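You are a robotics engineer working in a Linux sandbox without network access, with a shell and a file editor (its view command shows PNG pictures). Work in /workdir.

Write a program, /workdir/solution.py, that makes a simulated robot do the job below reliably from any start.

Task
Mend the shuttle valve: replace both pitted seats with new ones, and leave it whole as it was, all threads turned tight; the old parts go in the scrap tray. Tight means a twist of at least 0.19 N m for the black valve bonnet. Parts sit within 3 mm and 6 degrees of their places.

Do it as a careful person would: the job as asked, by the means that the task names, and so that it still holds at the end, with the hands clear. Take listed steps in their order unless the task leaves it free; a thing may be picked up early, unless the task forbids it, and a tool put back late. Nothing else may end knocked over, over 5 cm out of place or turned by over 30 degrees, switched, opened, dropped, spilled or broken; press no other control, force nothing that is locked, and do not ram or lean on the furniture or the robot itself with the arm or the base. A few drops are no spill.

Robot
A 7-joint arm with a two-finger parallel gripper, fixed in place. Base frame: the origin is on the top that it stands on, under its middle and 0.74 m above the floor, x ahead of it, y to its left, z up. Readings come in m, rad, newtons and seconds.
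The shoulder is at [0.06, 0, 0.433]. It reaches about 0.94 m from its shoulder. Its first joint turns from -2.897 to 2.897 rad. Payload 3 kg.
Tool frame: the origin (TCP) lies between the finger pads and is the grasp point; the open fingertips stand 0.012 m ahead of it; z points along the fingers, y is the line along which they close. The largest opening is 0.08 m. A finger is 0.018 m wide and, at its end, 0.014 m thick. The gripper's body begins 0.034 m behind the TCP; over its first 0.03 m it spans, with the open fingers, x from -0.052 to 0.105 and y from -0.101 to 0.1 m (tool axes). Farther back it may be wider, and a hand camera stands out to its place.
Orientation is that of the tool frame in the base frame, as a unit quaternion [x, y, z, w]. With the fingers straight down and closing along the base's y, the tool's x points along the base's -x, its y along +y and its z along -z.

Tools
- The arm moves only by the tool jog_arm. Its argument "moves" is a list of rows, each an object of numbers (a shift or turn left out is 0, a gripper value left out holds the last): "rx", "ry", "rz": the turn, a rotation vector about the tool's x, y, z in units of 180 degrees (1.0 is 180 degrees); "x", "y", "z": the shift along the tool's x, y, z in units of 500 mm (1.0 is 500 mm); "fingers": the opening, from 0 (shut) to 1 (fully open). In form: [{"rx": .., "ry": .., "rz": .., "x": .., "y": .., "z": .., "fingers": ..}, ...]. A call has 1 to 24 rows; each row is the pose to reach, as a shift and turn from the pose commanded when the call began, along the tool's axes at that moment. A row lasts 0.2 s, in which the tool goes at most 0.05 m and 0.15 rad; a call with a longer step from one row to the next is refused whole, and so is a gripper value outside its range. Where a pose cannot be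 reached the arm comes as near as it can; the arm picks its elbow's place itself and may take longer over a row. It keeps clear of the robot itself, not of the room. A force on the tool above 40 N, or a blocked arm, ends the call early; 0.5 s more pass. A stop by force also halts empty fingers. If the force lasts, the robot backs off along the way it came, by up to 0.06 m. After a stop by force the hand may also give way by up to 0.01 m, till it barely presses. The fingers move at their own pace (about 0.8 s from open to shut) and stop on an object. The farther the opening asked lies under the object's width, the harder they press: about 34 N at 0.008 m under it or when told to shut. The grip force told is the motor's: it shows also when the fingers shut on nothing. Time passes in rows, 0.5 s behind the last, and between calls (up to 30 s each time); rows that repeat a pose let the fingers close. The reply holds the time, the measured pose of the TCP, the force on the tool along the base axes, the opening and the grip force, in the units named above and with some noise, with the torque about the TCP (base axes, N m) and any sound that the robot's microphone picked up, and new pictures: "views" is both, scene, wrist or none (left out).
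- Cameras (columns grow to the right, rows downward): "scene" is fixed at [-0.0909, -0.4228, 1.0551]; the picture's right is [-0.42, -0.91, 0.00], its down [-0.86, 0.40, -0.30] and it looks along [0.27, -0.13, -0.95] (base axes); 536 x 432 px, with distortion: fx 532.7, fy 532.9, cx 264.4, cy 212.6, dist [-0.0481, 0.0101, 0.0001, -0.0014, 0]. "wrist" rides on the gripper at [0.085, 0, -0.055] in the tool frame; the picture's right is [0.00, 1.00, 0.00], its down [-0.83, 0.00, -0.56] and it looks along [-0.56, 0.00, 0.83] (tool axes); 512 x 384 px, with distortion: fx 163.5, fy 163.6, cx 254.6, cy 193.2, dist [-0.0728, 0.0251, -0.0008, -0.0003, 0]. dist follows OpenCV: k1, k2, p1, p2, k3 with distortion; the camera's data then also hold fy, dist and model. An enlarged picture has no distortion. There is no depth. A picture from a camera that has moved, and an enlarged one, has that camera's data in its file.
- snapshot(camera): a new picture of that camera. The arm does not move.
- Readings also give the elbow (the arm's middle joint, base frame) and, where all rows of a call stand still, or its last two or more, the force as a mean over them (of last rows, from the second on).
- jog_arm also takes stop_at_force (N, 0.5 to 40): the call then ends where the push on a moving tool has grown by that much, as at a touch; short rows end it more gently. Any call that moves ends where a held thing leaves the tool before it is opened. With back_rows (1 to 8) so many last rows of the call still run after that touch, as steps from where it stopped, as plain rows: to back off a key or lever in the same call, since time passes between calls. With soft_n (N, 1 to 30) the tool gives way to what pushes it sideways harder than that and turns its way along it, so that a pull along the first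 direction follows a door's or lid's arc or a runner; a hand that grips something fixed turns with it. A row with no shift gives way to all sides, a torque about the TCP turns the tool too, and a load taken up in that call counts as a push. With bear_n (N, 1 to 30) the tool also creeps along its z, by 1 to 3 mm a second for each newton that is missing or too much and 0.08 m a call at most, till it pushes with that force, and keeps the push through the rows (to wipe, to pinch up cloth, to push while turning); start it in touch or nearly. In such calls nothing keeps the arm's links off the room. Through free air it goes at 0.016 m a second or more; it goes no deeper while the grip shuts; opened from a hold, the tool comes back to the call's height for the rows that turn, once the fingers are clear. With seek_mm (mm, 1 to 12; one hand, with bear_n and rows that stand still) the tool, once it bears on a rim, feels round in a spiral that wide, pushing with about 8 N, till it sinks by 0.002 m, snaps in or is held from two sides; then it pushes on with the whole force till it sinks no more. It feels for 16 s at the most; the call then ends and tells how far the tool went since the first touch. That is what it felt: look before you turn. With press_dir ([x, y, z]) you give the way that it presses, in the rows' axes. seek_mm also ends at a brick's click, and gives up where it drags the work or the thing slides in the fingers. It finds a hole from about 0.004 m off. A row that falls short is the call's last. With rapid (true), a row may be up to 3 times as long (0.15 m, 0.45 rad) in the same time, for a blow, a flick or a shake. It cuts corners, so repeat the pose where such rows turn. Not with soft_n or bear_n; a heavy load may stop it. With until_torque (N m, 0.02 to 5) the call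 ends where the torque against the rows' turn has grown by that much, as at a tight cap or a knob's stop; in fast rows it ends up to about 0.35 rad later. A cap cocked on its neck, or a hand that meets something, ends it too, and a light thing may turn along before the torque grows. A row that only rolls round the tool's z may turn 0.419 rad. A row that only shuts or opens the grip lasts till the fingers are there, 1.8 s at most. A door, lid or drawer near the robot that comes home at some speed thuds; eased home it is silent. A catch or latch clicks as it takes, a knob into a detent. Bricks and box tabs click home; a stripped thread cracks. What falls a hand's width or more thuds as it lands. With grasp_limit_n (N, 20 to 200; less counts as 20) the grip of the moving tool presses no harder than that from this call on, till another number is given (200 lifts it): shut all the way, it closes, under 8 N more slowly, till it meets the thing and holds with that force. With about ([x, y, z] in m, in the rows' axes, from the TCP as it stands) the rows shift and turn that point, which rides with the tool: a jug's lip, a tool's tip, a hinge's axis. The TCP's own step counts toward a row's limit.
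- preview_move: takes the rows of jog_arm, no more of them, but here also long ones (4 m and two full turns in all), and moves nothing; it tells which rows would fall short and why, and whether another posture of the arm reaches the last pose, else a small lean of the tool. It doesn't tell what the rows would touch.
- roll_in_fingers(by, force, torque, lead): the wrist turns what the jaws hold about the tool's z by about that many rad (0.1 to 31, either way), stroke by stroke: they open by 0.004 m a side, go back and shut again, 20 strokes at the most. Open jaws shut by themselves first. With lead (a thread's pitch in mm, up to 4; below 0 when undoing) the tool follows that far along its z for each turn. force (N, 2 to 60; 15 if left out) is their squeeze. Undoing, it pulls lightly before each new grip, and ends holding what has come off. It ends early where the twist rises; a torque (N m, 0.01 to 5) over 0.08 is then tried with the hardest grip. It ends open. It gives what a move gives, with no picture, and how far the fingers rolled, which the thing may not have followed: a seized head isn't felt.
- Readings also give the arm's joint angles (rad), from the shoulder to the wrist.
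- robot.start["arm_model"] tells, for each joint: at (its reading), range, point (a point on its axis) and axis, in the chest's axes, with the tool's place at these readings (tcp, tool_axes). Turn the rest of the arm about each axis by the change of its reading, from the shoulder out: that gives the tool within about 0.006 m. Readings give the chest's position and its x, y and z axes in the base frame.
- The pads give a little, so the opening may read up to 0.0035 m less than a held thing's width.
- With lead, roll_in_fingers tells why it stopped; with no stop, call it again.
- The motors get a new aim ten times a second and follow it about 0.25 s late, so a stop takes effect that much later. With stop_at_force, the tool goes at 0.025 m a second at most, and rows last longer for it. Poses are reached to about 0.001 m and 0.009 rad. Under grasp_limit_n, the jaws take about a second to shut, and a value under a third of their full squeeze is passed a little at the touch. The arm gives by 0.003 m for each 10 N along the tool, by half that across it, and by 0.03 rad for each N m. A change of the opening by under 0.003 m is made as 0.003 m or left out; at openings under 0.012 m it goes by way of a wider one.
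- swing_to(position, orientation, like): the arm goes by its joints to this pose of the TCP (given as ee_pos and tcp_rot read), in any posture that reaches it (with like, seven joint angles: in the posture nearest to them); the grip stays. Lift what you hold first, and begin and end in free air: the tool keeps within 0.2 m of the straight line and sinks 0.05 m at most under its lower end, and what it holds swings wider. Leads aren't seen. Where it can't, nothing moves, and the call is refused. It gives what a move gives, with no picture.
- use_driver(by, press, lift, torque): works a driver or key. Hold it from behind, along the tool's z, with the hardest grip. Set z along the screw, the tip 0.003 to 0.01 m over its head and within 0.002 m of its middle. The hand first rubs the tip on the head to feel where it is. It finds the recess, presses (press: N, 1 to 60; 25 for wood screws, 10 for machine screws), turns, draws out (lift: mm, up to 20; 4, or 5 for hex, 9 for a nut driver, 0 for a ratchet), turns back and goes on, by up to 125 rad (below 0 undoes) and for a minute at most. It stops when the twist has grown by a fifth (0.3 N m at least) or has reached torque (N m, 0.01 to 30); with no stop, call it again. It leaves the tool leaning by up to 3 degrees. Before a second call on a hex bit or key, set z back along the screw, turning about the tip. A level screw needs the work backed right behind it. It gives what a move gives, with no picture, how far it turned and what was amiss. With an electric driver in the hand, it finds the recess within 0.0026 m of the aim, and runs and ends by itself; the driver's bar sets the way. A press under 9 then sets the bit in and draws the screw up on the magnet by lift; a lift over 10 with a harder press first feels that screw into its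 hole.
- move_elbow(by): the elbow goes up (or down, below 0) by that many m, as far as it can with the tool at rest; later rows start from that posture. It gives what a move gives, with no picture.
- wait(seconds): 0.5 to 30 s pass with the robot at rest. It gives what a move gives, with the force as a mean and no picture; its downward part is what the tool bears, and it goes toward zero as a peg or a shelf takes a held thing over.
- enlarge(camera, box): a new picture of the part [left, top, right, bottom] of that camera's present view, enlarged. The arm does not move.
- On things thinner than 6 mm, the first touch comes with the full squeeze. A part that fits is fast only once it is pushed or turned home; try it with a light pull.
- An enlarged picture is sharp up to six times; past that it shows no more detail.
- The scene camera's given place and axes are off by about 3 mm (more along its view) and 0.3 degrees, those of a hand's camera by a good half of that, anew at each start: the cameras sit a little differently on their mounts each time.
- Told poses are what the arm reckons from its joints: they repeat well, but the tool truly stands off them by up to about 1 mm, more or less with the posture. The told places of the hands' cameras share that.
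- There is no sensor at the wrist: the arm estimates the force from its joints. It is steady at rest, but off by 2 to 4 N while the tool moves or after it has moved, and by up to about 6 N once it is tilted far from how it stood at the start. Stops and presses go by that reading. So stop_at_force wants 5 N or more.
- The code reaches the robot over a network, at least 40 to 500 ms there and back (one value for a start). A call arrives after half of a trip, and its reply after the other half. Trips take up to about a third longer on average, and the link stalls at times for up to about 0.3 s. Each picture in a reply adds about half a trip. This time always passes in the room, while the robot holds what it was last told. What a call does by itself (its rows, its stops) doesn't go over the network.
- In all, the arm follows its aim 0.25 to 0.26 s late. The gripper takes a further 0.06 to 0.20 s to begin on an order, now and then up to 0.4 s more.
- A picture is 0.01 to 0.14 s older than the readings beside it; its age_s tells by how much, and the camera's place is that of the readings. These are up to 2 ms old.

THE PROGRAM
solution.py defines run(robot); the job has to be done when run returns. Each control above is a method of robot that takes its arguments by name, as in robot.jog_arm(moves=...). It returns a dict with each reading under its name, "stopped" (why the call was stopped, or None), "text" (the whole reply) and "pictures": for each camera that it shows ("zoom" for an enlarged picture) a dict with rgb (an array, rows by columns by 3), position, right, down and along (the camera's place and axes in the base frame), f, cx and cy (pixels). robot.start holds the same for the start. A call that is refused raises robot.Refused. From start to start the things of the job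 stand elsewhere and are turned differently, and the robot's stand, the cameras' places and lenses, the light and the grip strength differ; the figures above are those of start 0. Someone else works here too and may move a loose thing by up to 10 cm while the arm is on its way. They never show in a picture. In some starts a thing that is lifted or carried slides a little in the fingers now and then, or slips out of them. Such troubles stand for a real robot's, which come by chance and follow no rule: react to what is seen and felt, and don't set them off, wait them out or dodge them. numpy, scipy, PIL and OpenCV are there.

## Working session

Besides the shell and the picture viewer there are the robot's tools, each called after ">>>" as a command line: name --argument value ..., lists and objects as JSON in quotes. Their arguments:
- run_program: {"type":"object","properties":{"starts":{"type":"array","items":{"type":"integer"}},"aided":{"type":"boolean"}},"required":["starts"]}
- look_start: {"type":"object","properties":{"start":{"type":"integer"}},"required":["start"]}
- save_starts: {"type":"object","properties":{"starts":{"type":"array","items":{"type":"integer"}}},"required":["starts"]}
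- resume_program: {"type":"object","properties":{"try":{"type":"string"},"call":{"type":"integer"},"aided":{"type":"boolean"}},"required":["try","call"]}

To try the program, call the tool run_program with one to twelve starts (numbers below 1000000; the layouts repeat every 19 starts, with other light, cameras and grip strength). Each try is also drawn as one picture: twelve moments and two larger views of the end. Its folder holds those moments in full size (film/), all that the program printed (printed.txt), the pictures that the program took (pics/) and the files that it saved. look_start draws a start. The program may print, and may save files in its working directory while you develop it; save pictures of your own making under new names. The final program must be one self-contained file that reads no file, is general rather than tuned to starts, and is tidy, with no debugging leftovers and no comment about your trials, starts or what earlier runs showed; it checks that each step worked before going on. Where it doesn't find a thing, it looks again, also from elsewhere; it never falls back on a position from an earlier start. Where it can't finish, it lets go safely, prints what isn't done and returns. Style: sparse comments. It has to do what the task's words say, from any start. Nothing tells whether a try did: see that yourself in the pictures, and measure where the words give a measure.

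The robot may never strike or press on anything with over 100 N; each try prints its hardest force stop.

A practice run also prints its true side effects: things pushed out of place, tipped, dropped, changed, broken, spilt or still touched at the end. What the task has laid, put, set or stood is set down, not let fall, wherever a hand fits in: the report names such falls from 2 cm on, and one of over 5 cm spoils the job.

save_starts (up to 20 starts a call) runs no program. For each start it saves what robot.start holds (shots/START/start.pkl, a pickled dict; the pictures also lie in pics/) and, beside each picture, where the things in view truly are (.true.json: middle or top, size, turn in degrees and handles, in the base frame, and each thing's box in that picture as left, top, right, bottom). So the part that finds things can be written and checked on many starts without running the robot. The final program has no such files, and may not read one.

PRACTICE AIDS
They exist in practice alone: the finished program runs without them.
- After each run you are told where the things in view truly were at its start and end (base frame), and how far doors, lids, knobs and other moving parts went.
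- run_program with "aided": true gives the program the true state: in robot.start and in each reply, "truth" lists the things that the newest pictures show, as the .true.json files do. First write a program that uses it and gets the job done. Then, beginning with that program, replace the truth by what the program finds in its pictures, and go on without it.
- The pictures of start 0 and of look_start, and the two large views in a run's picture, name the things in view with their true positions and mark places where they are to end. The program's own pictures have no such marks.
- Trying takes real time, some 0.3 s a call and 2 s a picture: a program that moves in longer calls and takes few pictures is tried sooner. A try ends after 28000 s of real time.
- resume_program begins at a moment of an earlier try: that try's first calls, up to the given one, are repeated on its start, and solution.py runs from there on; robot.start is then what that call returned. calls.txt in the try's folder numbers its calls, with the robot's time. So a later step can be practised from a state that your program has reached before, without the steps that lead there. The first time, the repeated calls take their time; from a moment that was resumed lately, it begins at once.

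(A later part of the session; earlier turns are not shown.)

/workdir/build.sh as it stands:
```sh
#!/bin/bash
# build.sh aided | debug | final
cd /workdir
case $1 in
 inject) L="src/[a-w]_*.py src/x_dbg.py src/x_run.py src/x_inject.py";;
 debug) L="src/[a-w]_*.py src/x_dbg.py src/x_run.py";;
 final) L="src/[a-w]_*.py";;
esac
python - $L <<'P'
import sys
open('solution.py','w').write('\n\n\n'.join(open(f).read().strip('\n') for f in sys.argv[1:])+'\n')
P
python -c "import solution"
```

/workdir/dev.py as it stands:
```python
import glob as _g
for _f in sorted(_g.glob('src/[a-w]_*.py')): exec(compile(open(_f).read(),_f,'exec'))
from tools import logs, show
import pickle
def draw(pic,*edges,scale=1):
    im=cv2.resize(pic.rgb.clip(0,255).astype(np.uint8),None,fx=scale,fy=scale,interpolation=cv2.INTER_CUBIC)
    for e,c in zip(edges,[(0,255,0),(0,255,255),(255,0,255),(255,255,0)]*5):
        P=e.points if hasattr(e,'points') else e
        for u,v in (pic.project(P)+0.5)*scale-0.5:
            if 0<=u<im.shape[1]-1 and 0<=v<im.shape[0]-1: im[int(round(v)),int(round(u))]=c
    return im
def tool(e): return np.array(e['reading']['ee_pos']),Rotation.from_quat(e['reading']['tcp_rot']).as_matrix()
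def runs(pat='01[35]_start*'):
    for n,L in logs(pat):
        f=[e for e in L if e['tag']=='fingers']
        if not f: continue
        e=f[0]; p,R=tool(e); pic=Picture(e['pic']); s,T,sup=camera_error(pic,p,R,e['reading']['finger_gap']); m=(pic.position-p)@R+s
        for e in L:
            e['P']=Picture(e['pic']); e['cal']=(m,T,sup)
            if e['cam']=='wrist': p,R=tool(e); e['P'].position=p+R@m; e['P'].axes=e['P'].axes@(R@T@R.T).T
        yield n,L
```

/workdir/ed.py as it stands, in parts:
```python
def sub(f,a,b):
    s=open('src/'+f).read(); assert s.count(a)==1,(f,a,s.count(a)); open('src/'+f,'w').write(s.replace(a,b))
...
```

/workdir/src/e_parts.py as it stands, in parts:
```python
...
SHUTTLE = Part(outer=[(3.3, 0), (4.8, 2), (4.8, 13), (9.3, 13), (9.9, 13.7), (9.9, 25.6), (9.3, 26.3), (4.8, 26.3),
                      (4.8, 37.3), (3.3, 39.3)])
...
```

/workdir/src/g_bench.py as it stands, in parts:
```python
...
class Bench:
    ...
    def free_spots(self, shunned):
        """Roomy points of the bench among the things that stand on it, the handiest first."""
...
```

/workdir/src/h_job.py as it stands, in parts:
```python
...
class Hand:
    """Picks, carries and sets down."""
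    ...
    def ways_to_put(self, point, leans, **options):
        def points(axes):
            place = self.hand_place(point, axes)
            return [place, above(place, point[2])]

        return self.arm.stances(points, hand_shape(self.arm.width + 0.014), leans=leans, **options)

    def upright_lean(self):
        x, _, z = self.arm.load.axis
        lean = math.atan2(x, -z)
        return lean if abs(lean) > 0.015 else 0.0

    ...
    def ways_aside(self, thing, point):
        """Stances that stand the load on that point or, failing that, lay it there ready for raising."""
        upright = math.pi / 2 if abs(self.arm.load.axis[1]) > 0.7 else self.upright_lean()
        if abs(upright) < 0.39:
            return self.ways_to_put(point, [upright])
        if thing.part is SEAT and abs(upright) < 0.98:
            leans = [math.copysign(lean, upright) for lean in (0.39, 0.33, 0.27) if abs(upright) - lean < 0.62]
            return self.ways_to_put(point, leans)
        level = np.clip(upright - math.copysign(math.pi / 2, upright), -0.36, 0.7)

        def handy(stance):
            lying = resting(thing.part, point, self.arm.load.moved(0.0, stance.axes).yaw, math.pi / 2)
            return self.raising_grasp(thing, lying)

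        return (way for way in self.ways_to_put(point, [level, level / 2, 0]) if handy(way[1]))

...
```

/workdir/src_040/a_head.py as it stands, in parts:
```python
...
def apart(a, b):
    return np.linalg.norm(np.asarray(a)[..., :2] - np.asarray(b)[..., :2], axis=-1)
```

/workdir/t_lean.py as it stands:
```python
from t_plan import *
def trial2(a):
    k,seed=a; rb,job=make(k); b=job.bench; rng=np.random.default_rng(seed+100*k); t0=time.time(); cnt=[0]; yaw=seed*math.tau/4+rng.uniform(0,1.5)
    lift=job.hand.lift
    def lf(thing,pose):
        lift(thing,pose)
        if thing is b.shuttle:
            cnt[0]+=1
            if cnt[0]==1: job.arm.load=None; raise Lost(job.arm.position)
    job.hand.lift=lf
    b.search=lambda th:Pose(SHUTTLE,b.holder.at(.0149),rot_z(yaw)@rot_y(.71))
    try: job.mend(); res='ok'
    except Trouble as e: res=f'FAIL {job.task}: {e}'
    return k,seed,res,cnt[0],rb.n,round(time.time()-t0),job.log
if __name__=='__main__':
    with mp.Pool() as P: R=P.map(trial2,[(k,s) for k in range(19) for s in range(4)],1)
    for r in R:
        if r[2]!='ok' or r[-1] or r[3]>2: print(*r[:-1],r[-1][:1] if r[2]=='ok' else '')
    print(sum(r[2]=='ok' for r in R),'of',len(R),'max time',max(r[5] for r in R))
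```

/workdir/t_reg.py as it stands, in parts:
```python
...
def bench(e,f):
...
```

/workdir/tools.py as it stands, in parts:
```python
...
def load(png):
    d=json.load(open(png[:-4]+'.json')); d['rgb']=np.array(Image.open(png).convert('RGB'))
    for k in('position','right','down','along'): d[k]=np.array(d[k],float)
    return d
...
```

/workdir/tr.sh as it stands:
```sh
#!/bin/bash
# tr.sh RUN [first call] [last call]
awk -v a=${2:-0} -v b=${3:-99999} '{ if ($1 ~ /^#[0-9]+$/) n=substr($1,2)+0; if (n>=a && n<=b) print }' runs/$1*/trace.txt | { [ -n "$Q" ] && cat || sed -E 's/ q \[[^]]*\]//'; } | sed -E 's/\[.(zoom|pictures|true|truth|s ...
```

```bash
cd /workdir && export OMP_NUM_THREADS=1 OPENBLAS_NUM_THREADS=1 && cat > t_l2.py <<'P'
from t_lean import *
import t_lean
bs=Hand.bare_spots
def bare(self,thing):
    if thing.part is SHUTTLE:
        print('upright',round(self.upright_lean(),2),self.arm.load.axis.round(2),'holder r',apart(self.bench.holder.foot,self.arm.kin.shoulder).round(2))
        for p in self.bench.free_spots(thing.last): print('  ',p.round(2),round(apart(p,self.arm.kin.shoulder),2),[len(self.ways_to_put(p,[l])) for l in(-.36,0,.35,.7)],len(list(itertools.islice(self.ways_aside(thing,p),1))))
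        sys.exit()
    return bs(self,thing)
Hand.bare_spots=bare
trial2((3,1))
P
python t_l2.py
```

```text
upright 1.31 [ 0.97  0.   -0.26] holder r 0.52
   [ 0.11 -0.41  0.  ] 0.41 [0, 0, 5, 2] 0
   [ 0.16 -0.33  0.  ] 0.34 [0, 0, 120, 29] 0
   [ 0.14 -0.37  0.  ] 0.38 [0, 0, 99, 0] 0
   [ 0.14 -0.29  0.  ] 0.3 [0, 0, 85, 40] 0
   [ 0.12 -0.33  0.  ] 0.34 [0, 0, 85, 16] 0
   [ 0.12 -0.25  0.  ] 0.26 [0, 0, 73, 49] 0
   [ 0.07 -0.56  0.  ] 0.56 [0, 0, 7, 7] 0
   [ 0.1  -0.29  0.  ] 0.29 [0, 0, 69, 20] 0
   [ 0.19 -0.36  0.  ] 0.38 [0, 0, 101, 1] 0
   [ 0.09 -0.22  0.  ] 0.22 [0, 0, 0, 24] 0
```

```bash
cd /workdir && export OMP_NUM_THREADS=1 OPENBLAS_NUM_THREADS=1 && python - <<'P'
from ed import *
sub('h_job.py','[level, level / 2, 0]','[level, 0, 0.35]')
P
python -c "
from t_lean import *
print(trial2((3,1)))"; timeout 500 python t_plan.py 1 7 | cut -c1-170
```

```text
(3, 1, 'ok', 3, 201, 12, [])
```

```bash
cd /workdir && export OMP_NUM_THREADS=1 OPENBLAS_NUM_THREADS=1 && pkill -f t_plan.py; time python t_plan.py 1 7 | cut -c1-170
```

```text
Still running in the background as job /tmp/bash_jobs.1000/bd1dd6de39f5 (pid 12211).
```

```bash
cat /tmp/bash_jobs.1000/bd1dd6de39f5/stdout /tmp/bash_jobs.1000/bd1dd6de39f5/stderr
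```

```text
0 3 FAIL putting the old upper seat in the tray: the hand cannot get at the old upper seat old upper seat at [0.15 0.12] r=0.87 64 4 
1 1205 FAIL fitting the shuttle: the hand cannot get at the shuttle shuttle at [0.11 0.03] r=0.81 117 15 
4 4801 FAIL taking the shuttle out: the hand cannot get at the shuttle shuttle at [0.01 0.06] r=0.31 82 33 
4 4802 FAIL fitting the bonnet: the hand cannot get at the bonnet bonnet at [-0.05  0.08] r=0.34 158 32 
4 4803 FAIL putting the old upper seat in the tray: the hand cannot get at the old upper seat old upper seat at [-0.01  0.07] r=0.31 71 32 
5 6001 FAIL taking the shuttle out: the parts do not stay in their places shuttle at [ 0.03 -0.06] r=0.34 903 397 
5 6003 FAIL putting the old upper seat in the tray: the parts do not stay in their places old upper seat at [ 0.11 -0.06] r=0.26 931 306 
5 6004 FAIL fitting the new upper seat: the hand cannot get at the new upper seat new upper seat at [-0.42  0.22] r=0.86 146 6 
6 7204 FAIL fitting the new upper seat: the hand cannot get at the new upper seat new upper seat at [-0.53 -0.17] r=0.85 145 9 
8 9605 FAIL fitting the shuttle: the hand cannot get at the shuttle shuttle at [ 0.1  -0.01] r=0.31 116 36 
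10 12002 FAIL fitting the bonnet: the hand cannot get at the bonnet bonnet at [0.12 0.07] r=0.82 145 11 
103 of 114 max time 397

real	15m12.268s
user	29m55.132s
sys	0m0.599s
```

```bash
cd /workdir && ./build.sh debug && rm -rf src_053 && cp -r src src_053 && awk 'length>120' src/[a-w]_*.py
```

```text
(no output)
```

>>> run_program --starts '[338,339,340,341,342,343,344,345,346,347,348,349]' --aided true

```text
start 338: the program ran to its end; ended at 578 s after 363 calls; force stops 0; side effects: none; picture: runs/054_start338/film.png
truly, at the start (base frame, m): new seat middle [0.295, 0.168, 0.011], turned -159.0 degrees; new seat middle [0.273, 0.227, 0.011], turned 29.0 degrees; black valve bonnet middle [0.527, 0.449, 0.099], turned 45.0 degrees; red bonnet cap middle [0.527, 0.449, 0.139], turned 45.0 degrees; scrap tray top [0.501, 0.192, 0.004], turned 111.0 degrees; scrap tray middle [0.501, 0.192, 0.014], turned 111.0 degrees
truly, at the end (base frame, m): black valve bonnet middle [0.527, 0.449, 0.099], turned 150.0 degrees; red bonnet cap middle [0.527, 0.449, 0.139], turned 150.0 degrees; pitted seat middle [0.515, 0.157, 0.015], turned 86.0 degrees; pitted seat middle [0.489, 0.224, 0.015], turned 36.0 degrees; scrap tray top [0.501, 0.192, 0.004], turned 111.0 degrees; scrap tray middle [0.501, 0.192, 0.014], turned 111.0 degrees; shuttle valve leaflet middle [0.204, 0.534, 0.133], turned 53.0 degrees
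The valve is mended.

start 339: the program ran to its end; ended at 535 s after 315 calls; force stops 0; side effects: none; picture: runs/054_start339/film.png
truly, at the start (base frame, m): new seat middle [0.125, 0.788, 0.011], turned -47.0 degrees; new seat middle [0.18, 0.487, 0.011], turned -22.0 degrees; black valve bonnet middle [0.145, 0.36, 0.099], turned -90.0 degrees; red bonnet cap middle [0.145, 0.36, 0.139], turned -90.0 degrees; scrap tray top [0.298, 0.634, 0.004], turned -174.0 degrees; shuttle valve leaflet middle [0.57, 0.492, 0.133], turned -93.0 degrees
truly, at the end (base frame, m): black valve bonnet middle [0.145, 0.36, 0.099], turned -90.0 degrees; red bonnet cap middle [0.145, 0.36, 0.139], turned -90.0 degrees; pitted seat middle [0.29, 0.603, 0.015], turned -54.0 degrees; pitted seat middle [0.275, 0.631, 0.015], turned -114.0 degrees; scrap tray top [0.298, 0.634, 0.004], turned -174.0 degrees; scrap tray middle [0.298, 0.634, 0.014], turned -174.0 degrees; shuttle valve leaflet middle [0.57, 0.492, 0.133], turned -93.0 degrees
The valve is mended.

start 340: the program ran to its end; ended at 771 s after 431 calls; force stops 0; side effects: none; picture: runs/054_start340/film.png
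truly, at the start (base frame, m): new seat middle [0.182, -0.468, 0.011], turned -46.0 degrees; new seat middle [0.109, -0.263, 0.011], turned -24.0 degrees; black valve bonnet middle [0.145, -0.69, 0.099], turned -90.0 degrees; red bonnet cap middle [0.145, -0.69, 0.139], turned -90.0 degrees; scrap tray top [0.21, -0.304, 0.004], turned -89.0 degrees
truly, at the end (base frame, m): black valve bonnet middle [0.145, -0.69, 0.099], turned -110.0 degrees; red bonnet cap middle [0.145, -0.69, 0.139], turned -110.0 degrees; pitted seat middle [0.181, -0.33, 0.015], turned -15.0 degrees; pitted seat middle [0.225, -0.33, 0.015], turned -70.0 degrees; scrap tray top [0.21, -0.304, 0.004], turned -89.0 degrees; scrap tray middle [0.21, -0.304, 0.014], turned -89.0 degrees; shuttle valve leaflet middle [0.462, -0.601, 0.133], turned -87.0 degrees
!! pick shuttle a part slipped out of the fingers # 118
found shuttle [145.0, -691.0, 85.0] tilt 0 # 129
!! pick shuttle a part slipped out of the fingers # 140
found shuttle [143.0, -690.0, 88.0] tilt 0 # 168
!! pick shuttle a part slipped out of the fingers # 180
found shuttle [145.0, -690.0, 88.0] tilt 0 # 208
The valve is mended.

start 341: the program ran to its end; ended at 568 s after 327 calls; force stops 0; side effects: none; picture: runs/054_start341/film.png
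truly, at the start (base frame, m): new seat middle [0.4, 0.52, 0.011], turned 32.0 degrees; new seat middle [0.197, 0.761, 0.011], turned 106.0 degrees; black valve bonnet middle [0.195, 0.36, 0.099], turned -90.0 degrees; red bonnet cap middle [0.195, 0.36, 0.139], turned -90.0 degrees; scrap tray top [0.058, 0.604, 0.004], turned 139.0 degrees
truly, at the end (base frame, m): black valve bonnet middle [0.195, 0.36, 0.099], turned 60.0 degrees; red bonnet cap middle [0.195, 0.36, 0.139], turned 60.0 degrees; pitted seat middle [0.04, 0.621, 0.015], turned -71.0 degrees; pitted seat middle [0.076, 0.589, 0.015], turned -71.0 degrees; scrap tray top [0.058, 0.604, 0.004], turned 139.0 degrees; scrap tray middle [0.058, 0.604, 0.014], turned 139.0 degrees
The valve is mended.

start 342: the program ran to its end; ended at 690 s after 353 calls; force stops 0; side effects: none; picture: runs/054_start342/film.png
truly, at the start (base frame, m): new seat middle [0.02, -0.413, 0.011], turned -48.0 degrees; new seat middle [0.147, -0.275, 0.011], turned 82.0 degrees; black valve bonnet middle [0.145, -0.69, 0.099], turned -90.0 degrees; red bonnet cap middle [0.145, -0.69, 0.139], turned -90.0 degrees; scrap tray top [0.287, -0.236, 0.004], turned -125.0 degrees; shuttle valve leaflet middle [0.489, -0.419, 0.133], turned -90.0 degrees; scrap tray middle [0.287, -0.236, 0.014], turned -125.0 degrees
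truly, at the end (base frame, m): black valve bonnet middle [0.145, -0.69, 0.099], turned 20.0 degrees; red bonnet cap middle [0.145, -0.69, 0.139], turned 20.0 degrees; pitted seat middle [0.295, -0.273, 0.015], turned -145.0 degrees; pitted seat middle [0.259, -0.275, 0.015], turned -55.0 degrees; scrap tray top [0.287, -0.236, 0.004], turned -125.0 degrees; scrap tray middle [0.287, -0.236, 0.014], turned -125.0 degrees; shuttle valve leaflet middle [0.489, -0.419, 0.133], turned -90.0 degrees
The valve is mended.

start 343: the program ran to its end; ended at 598 s after 324 calls; force stops 0; side effects: none; picture: runs/054_start343/film.png
truly, at the start (base frame, m): new seat middle [0.326, 0.539, 0.011], turned -98.0 degrees; new seat middle [0.287, 0.302, 0.011], turned 118.0 degrees; black valve bonnet middle [0.255, 0.69, 0.099], turned 90.0 degrees; red bonnet cap middle [0.255, 0.69, 0.139], turned 90.0 degrees; scrap tray top [0.272, 0.19, 0.004], turned 22.0 degrees; shuttle valve leaflet middle [-0.062, 0.464, 0.133], turned 107.0 degrees
truly, at the end (base frame, m): black valve bonnet middle [0.255, 0.69, 0.099], turned 70.0 degrees; red bonnet cap middle [0.255, 0.69, 0.139], turned 70.0 degrees; pitted seat middle [0.306, 0.172, 0.015], turned 92.0 degrees; pitted seat middle [0.316, 0.208, 0.015], turned -19.0 degrees; scrap tray top [0.272, 0.19, 0.004], turned 22.0 degrees; scrap tray middle [0.272, 0.19, 0.014], turned 22.0 degrees
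The valve is mended.

start 344: the program ran to its end; ended at 713 s after 432 calls; force stops 0; side effects: none; picture: runs/054_start344/film.png
truly, at the start (base frame, m): new seat middle [0.631, 0.073, 0.011], turned 37.0 degrees; new seat middle [0.427, 0.103, 0.011], turned 108.0 degrees; black valve bonnet middle [0.64, 0.195, 0.099], turned 0.0 degrees; red bonnet cap middle [0.64, 0.195, 0.139], turned 0.0 degrees; scrap tray top [0.156, 0.278, 0.004], turned -118.0 degrees
truly, at the end (base frame, m): black valve bonnet middle [0.64, 0.195, 0.099], turned 90.0 degrees; red bonnet cap middle [0.64, 0.195, 0.139], turned 90.0 degrees; pitted seat middle [0.161, 0.287, 0.015], turned 173.0 degrees; pitted seat middle [0.178, 0.321, 0.015], turned 142.0 degrees; scrap tray top [0.156, 0.278, 0.004], turned -118.0 degrees; scrap tray middle [0.156, 0.278, 0.014], turned -118.0 degrees
!! pick new upper seat a part slipped out of the fingers # 240
found new upper seat [408.0, 73.0, 12.0] tilt 90 # 250
The valve is mended.

start 345: the program ran to its end; ended at 583 s after 354 calls; force stops 0; side effects: none; picture: runs/054_start345/film.png
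truly, at the start (base frame, m): new seat middle [0.165, -0.337, 0.011], turned 86.0 degrees; new seat middle [0.179, -0.421, 0.011], turned 98.0 degrees; black valve bonnet middle [0.145, -0.69, 0.099], turned -90.0 degrees; red bonnet cap middle [0.145, -0.69, 0.139], turned -90.0 degrees; scrap tray top [0.002, -0.33, 0.004], turned -62.0 degrees
truly, at the end (base frame, m): black valve bonnet middle [0.145, -0.69, 0.099], turned -100.0 degrees; red bonnet cap middle [0.145, -0.69, 0.139], turned -100.0 degrees; pitted seat middle [0.027, -0.345, 0.015], turned -13.0 degrees; pitted seat middle [-0.017, -0.353, 0.015], turned -81.0 degrees; scrap tray top [0.002, -0.33, 0.004], turned -62.0 degrees; scrap tray middle [0.002, -0.33, 0.014], turned -62.0 degrees
!! pick new lower seat a part slipped out of the fingers # 169
found new lower seat [181.0, -431.0, 11.0] tilt 0 # 179
The valve is mended.

start 346: the program ran to its end; ended at 567 s after 309 calls; force stops 0; side effects: none; picture: runs/054_start346/film.png
truly, at the start (base frame, m): new seat middle [0.59, 0.411, 0.011], turned -178.0 degrees; new seat middle [0.435, 0.241, 0.011], turned 9.0 degrees; black valve bonnet middle [0.31, 0.255, 0.099], turned 180.0 degrees; red bonnet cap middle [0.31, 0.255, 0.139], turned 180.0 degrees; scrap tray top [0.862, 0.18, 0.004], turned -15.0 degrees; shuttle valve leaflet middle [0.453, -0.015, 0.133], turned 169.0 degrees
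truly, at the end (base frame, m): black valve bonnet middle [0.31, 0.255, 0.099], turned -170.0 degrees; red bonnet cap middle [0.31, 0.255, 0.139], turned -170.0 degrees; pitted seat middle [0.831, 0.159, 0.015], turned 56.0 degrees; pitted seat middle [0.818, 0.192, 0.015], turned -156.0 degrees; scrap tray top [0.862, 0.18, 0.004], turned -15.0 degrees; scrap tray middle [0.862, 0.18, 0.014], turned -15.0 degrees; shuttle valve leaflet middle [0.453, -0.015, 0.133], turned 169.0 degrees
The valve is mended.

start 347: the program ran to its end; ended at 523 s after 314 calls; force stops 0; side effects: none; picture: runs/054_start347/film.png
truly, at the start (base frame, m): new seat middle [0.17, 0.615, 0.011], turned 39.0 degrees; new seat middle [0.315, 0.659, 0.011], turned 33.0 degrees; black valve bonnet middle [0.195, 0.36, 0.099], turned -90.0 degrees; red bonnet cap middle [0.195, 0.36, 0.139], turned -90.0 degrees; scrap tray top [0.329, 0.545, 0.004], turned -85.0 degrees
truly, at the end (base frame, m): black valve bonnet middle [0.195, 0.36, 0.099], turned 150.0 degrees; red bonnet cap middle [0.195, 0.36, 0.139], turned 150.0 degrees; pitted seat middle [0.332, 0.508, 0.015], turned -155.0 degrees; pitted seat middle [0.326, 0.568, 0.015], turned -85.0 degrees; scrap tray top [0.329, 0.545, 0.004], turned -85.0 degrees; scrap tray middle [0.329, 0.545, 0.014], turned -85.0 degrees; shuttle valve leaflet middle [0.575, 0.54, 0.133], turned -83.0 degrees
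The valve is mended.

start 348: the program ran to its end; ended at 584 s after 326 calls; force stops 0; side effects: none; picture: runs/054_start348/film.png
truly, at the start (base frame, m): new seat middle [0.663, 0.446, 0.011], turned -9.0 degrees; new seat middle [0.637, 0.522, 0.011], turned -95.0 degrees; black valve bonnet middle [0.392, 0.117, 0.099], turned -135.0 degrees; red bonnet cap middle [0.392, 0.117, 0.139], turned -135.0 degrees; scrap tray top [0.844, 0.347, 0.004], turned -138.0 degrees
truly, at the end (base frame, m): black valve bonnet middle [0.392, 0.117, 0.099], turned -130.0 degrees; red bonnet cap middle [0.392, 0.117, 0.139], turned -130.0 degrees; pitted seat middle [0.844, 0.303, 0.015], turned -11.0 degrees; pitted seat middle [0.811, 0.317, 0.015], turned -19.0 degrees; scrap tray top [0.845, 0.345, 0.004], turned -138.0 degrees; scrap tray middle [0.845, 0.345, 0.014], turned -138.0 degrees; shuttle valve leaflet middle [0.843, 0.036, 0.133], turned -124.0 degrees
The valve is mended.

start 349: the program ran to its end; ended at 598 s after 326 calls; force stops 0; side effects: none; picture: runs/054_start349/film.png
truly, at the start (base frame, m): new seat middle [0.526, 0.077, 0.011], turned 111.0 degrees; new seat middle [0.349, 0.264, 0.011], turned -167.0 degrees; black valve bonnet middle [0.392, 0.117, 0.099], turned -135.0 degrees; red bonnet cap middle [0.392, 0.117, 0.139], turned -135.0 degrees; scrap tray top [0.806, 0.404, 0.004], turned 80.0 degrees
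truly, at the end (base frame, m): black valve bonnet middle [0.392, 0.117, 0.099], turned -48.0 degrees; pitted seat middle [0.805, 0.424, 0.015], turned -41.0 degrees; pitted seat middle [0.778, 0.383, 0.015], turned -84.0 degrees; scrap tray top [0.806, 0.404, 0.004], turned 80.0 degrees; scrap tray middle [0.806, 0.404, 0.014], turned 80.0 degrees; shuttle valve leaflet middle [0.815, 0.098, 0.133], turned -130.0 degrees
The valve is mended.
```

View /workdir/runs/054_start349/film.png

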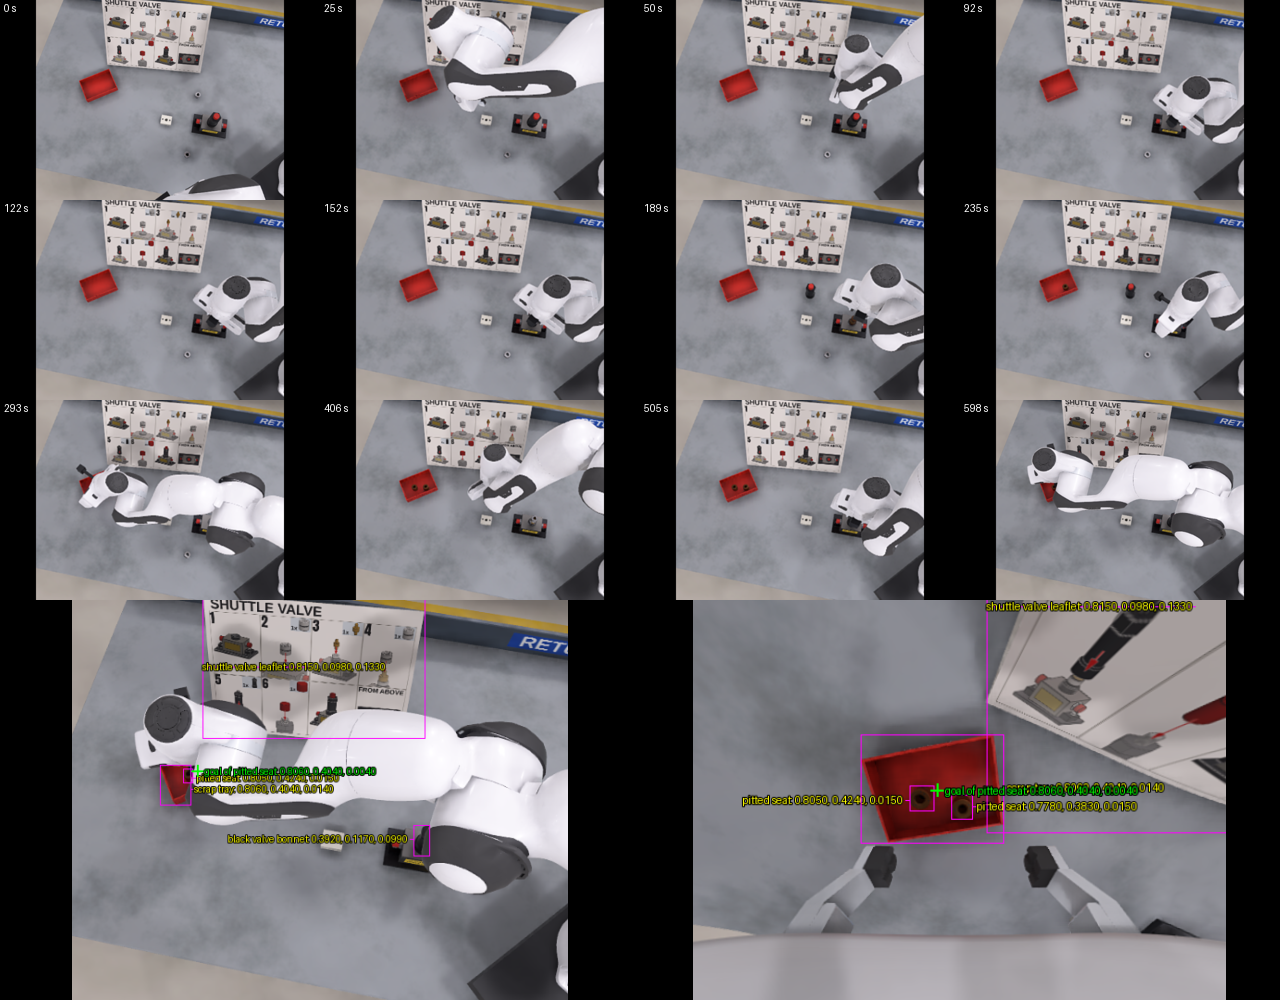

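```bash
cd /workdir && W=170 ./tr.sh 054_start340 113 119; echo ...; W=170 ./tr.sh 054_start340 133 141;  echo ...; W=170 ./tr.sh 054_start340 173 181; echo ...;  W=170 ./tr.sh 054_start340 212 222
```

```text
 #114 jog_a [0.1448,-0.6905,0.1264] F [-0.2,-0.2,0.8] g 0.0299  
 #115 jog_a [0.1446,-0.691,0.1065] F [1.0,-0.9,0.9] g 0.0299  
 #116 jog_a [0.1447,-0.691,0.1066] F [1.8,-1.0,1.3] g 0.0088  
 #117 jog_a [0.1447,-0.6908,0.1218] F [0.5,0.6,0.7] g 0.0 stopped in row 1: the held thing left the tool; the commande 
 #118 wait [0.1447,-0.6908,0.1216] F [0.5,0.4,0.7] g 0.0  
!! pick a part slipped out of the fingers
== withdraw
 #119 jog_a [0.1446,-0.6912,0.1997] F [-0.3,-0.1,0.7] g 0.0  
== doubt 
...
 #134 jog_a [0.145,-0.6919,0.1354] F [-0.1,0.5,0.5] g 0.0299  
 match SHUTTLE sup 0.51 foot [145.1,-692.1,66.4] d [0.6,-0.9,0.6] tilt 0.0 yaw 0.3 g/b 2.21 
 #136 jog_a [0.1457,-0.6925,0.1253] F [0.9,-0.3,-1.0] g 0.0299  
 #137 jog_a [0.1452,-0.6917,0.1058] F [0.8,-0.6,0.0] g 0.0299  
 #138 jog_a [0.1453,-0.6917,0.1059] F [0.8,-0.3,1.6] g 0.0088  
 #139 jog_a [0.1441,-0.6913,0.1204] F [0.2,-1.9,-0.1] g 0.0 stopped in row 1: the held thing left the tool; the commande 
 #140 wait [0.1442,-0.6913,0.1203] F [0.2,-1.9,-0.1] g 0.0  
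!! pick a part slipped out of the fingers
== withdraw
 #141 jog_a [0.1441,-0.691,0.2004] F [1.5,0.4,-0.7] g 0.0  
== doubt 
...
 #173 jog_a [0.1439,-0.6901,0.1377] F [0.5,0.5,1.8] g 0.0294  
 match SHUTTLE sup 0.73 foot [143.7,-690.3,67.8] d [0.4,-0.7,-0.5] tilt 0.0 yaw 0.1 g/b 2.20 
 #175 jog_a [0.1437,-0.6898,0.1276] F [0.1,0.8,0.4] g 0.0294  
 #176 jog_a [0.1441,-0.691,0.1072] F [1.5,0.2,-0.4] g 0.0294  
 #177 jog_a [0.1441,-0.691,0.1073] F [1.7,0.0,-0.4] g 0.0086  
 #178 jog_a [0.1442,-0.6902,0.1216] F [0.2,0.1,-0.4] g 0.0086  
 #179 jog_a [0.144,-0.6908,0.1558] F [-0.4,0.0,-0.1] g 0.0 stopped in row 4: the held thing left the tool; the commande 
 #180 wait [0.144,-0.6907,0.1557] F [0.1,0.5,0.7] g 0.0  
!! pick a part slipped out of the fingers
== withdraw
 #181 jog_a [0.1437,-0.6908,0.2002] F [0.9,0.2,0.4] g 0.0  
== doubt 
...
 #213 jog_a [0.1455,-0.6897,0.1376] F [2.1,0.3,-0.1] g 0.0299  
 match SHUTTLE sup 0.78 foot [145.3,-689.9,67.7] d [0.4,-0.3,-0.4] tilt 0.0 yaw -0.1 g/b 2.22 
 #215 jog_a [0.1454,-0.6898,0.1278] F [1.7,-0.2,0.4] g 0.0299  
 #216 jog_a [0.145,-0.6903,0.1071] F [-0.5,0.1,-0.4] g 0.0299  
 #217 jog_a [0.1451,-0.6904,0.1073] F [-0.5,-0.2,-0.5] g 0.0086  
 #218 jog_a [0.145,-0.6898,0.1219] F [-0.3,0.4,-0.5] g 0.0086  
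 #219 jog_a [0.1453,-0.6899,0.1972] F [0.5,0.0,-0.8] g 0.0086  
== insert shuttle 
 #220 swing [0.1342,-0.5102,0.1495] F [1.3,-0.5,-0.2] g 0.0086  
 #221 wait [0.1343,-0.5102,0.1494] F [0.6,-1.3,0.0] g 0.0086  
 #222 jog_a [0.1342,-0.5104,0.0858] F [1.5,-0.7,0.5] g 0.0086  
 match SHUTTLE sup 0.76 foot [134.0,-510.9,44.6] d [-0.5,-1.0,3.4] tilt 0.2 yaw -30.1 g/b 2.08 
 match SHUTTLE sup 0.79 foot [134.1,-510.5,45.2] d [0.2,0.6,0.7] tilt 0.3 yaw -30.1 g/b 2.08 
 match HOLDER sup 0.66 foot [134.8,-511.4,-0.1] d [0.5,-1.6,-0.1] tilt 0.0 yaw -90.1 g/b 1.09 
== lower  
```

```bash
cd /workdir; for r in runs/052_* runs/054_*; do awk '/== screw_down/{on=1} /== doubt/{on=0} on&&/ Mz /{for(i=1;i<=NF;i++){if($i=="Mz")m=$(i+1); if($i=="g")g=$(i+1)}; a=m<0?-m:m; if(a>mx){mx=a;gg=g}} END{printf "%s:%s ", substr(FILENAME,15,3), mx}' $r/trace.txt; done; echo; awk '/== screw_down/{on=1} /== doubt/{on=0} on' runs/054_start349/trace.txt | sed -E 's/ q \[[^]]*\]//' | tail -14 | cut -c1-150
```

```text
320:0.5 330:0.64 333:0.83 335:0.78 336:0.81 337: 434:0.67 438:0.74 514:1.07 590:0.53 662:0.59 776:0.54 338:0.76 339:0.66 340:0.72 341:0.87 342:0.81 343:0.79 344:0.72 345:0.73 346:0.54 347:0.67 348:0.82 349:0.69 
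  #305 jog_a t 566.3 [0.3927, 0.1168, 0.1233] F [-2.5, 0.8, 3.5] Mz -0.09 g 0.0358  
  #306 jog_a t 567.4 [0.3927, 0.1167, 0.1233] F [-1.7, 0.4, 5.8] Mz 0.0 g 0.0358  
  #307 jog_a t 571.6 [0.3924, 0.117, 0.1229] F [-0.8, 2.5, 0.4] Mz -0.18 g 0.0358  
  #308 jog_a t 572.8 [0.3925, 0.117, 0.1229] F [-1.1, 2.1, 0.4] Mz -0.13 g 0.0358  
  #309 jog_a t 573.9 [0.3925, 0.117, 0.1228] F [-0.8, 1.3, -0.2] Mz -0.06 g 0.0358  
  #310 jog_a t 575.1 [0.3926, 0.117, 0.1228] F [0.0, 1.4, 1.2] Mz -0.11 g 0.0358  
  #311 jog_a t 576.2 [0.3926, 0.117, 0.1228] F [-0.8, 0.1, 1.5] Mz 0.12 g 0.0358  
  #312 jog_a t 577.4 [0.3927, 0.117, 0.1227] F [-0.1, 1.5, -0.3] Mz 0.17 g 0.0358  
  #313 jog_a t 578.6 [0.3928, 0.1173, 0.1227] F [-0.6, 2.3, 1.1] Mz 0.69 g 0.0366  
  #314 jog_a t 580.2 [0.3928, 0.117, 0.1227] F [-0.4, -0.7, 1.4] Mz 0.32 g 0.0394  
  #315 jog_a t 581.5 [0.3929, 0.1171, 0.1228] F [-0.2, 0.9, 1.8] Mz -0.21 g 0.0563  
  #316 jog_a t 582.9 [0.393, 0.1175, 0.1779] F [1.3, 2.0, 0.5] Mz -0.17 g 0.0563  
     match BONNET sup 0.61 foot [393.0, 117.0, 54.0] d [0.2, 0.2, -0.0] tilt 0.0 yaw -107.4 g/b 0.90 
  #318 jog_a t 585.0 [0.3928, 0.1163, 0.2278] F [-0.2, 1.7, -0.1] Mz -0.3 g 0.0563  
```

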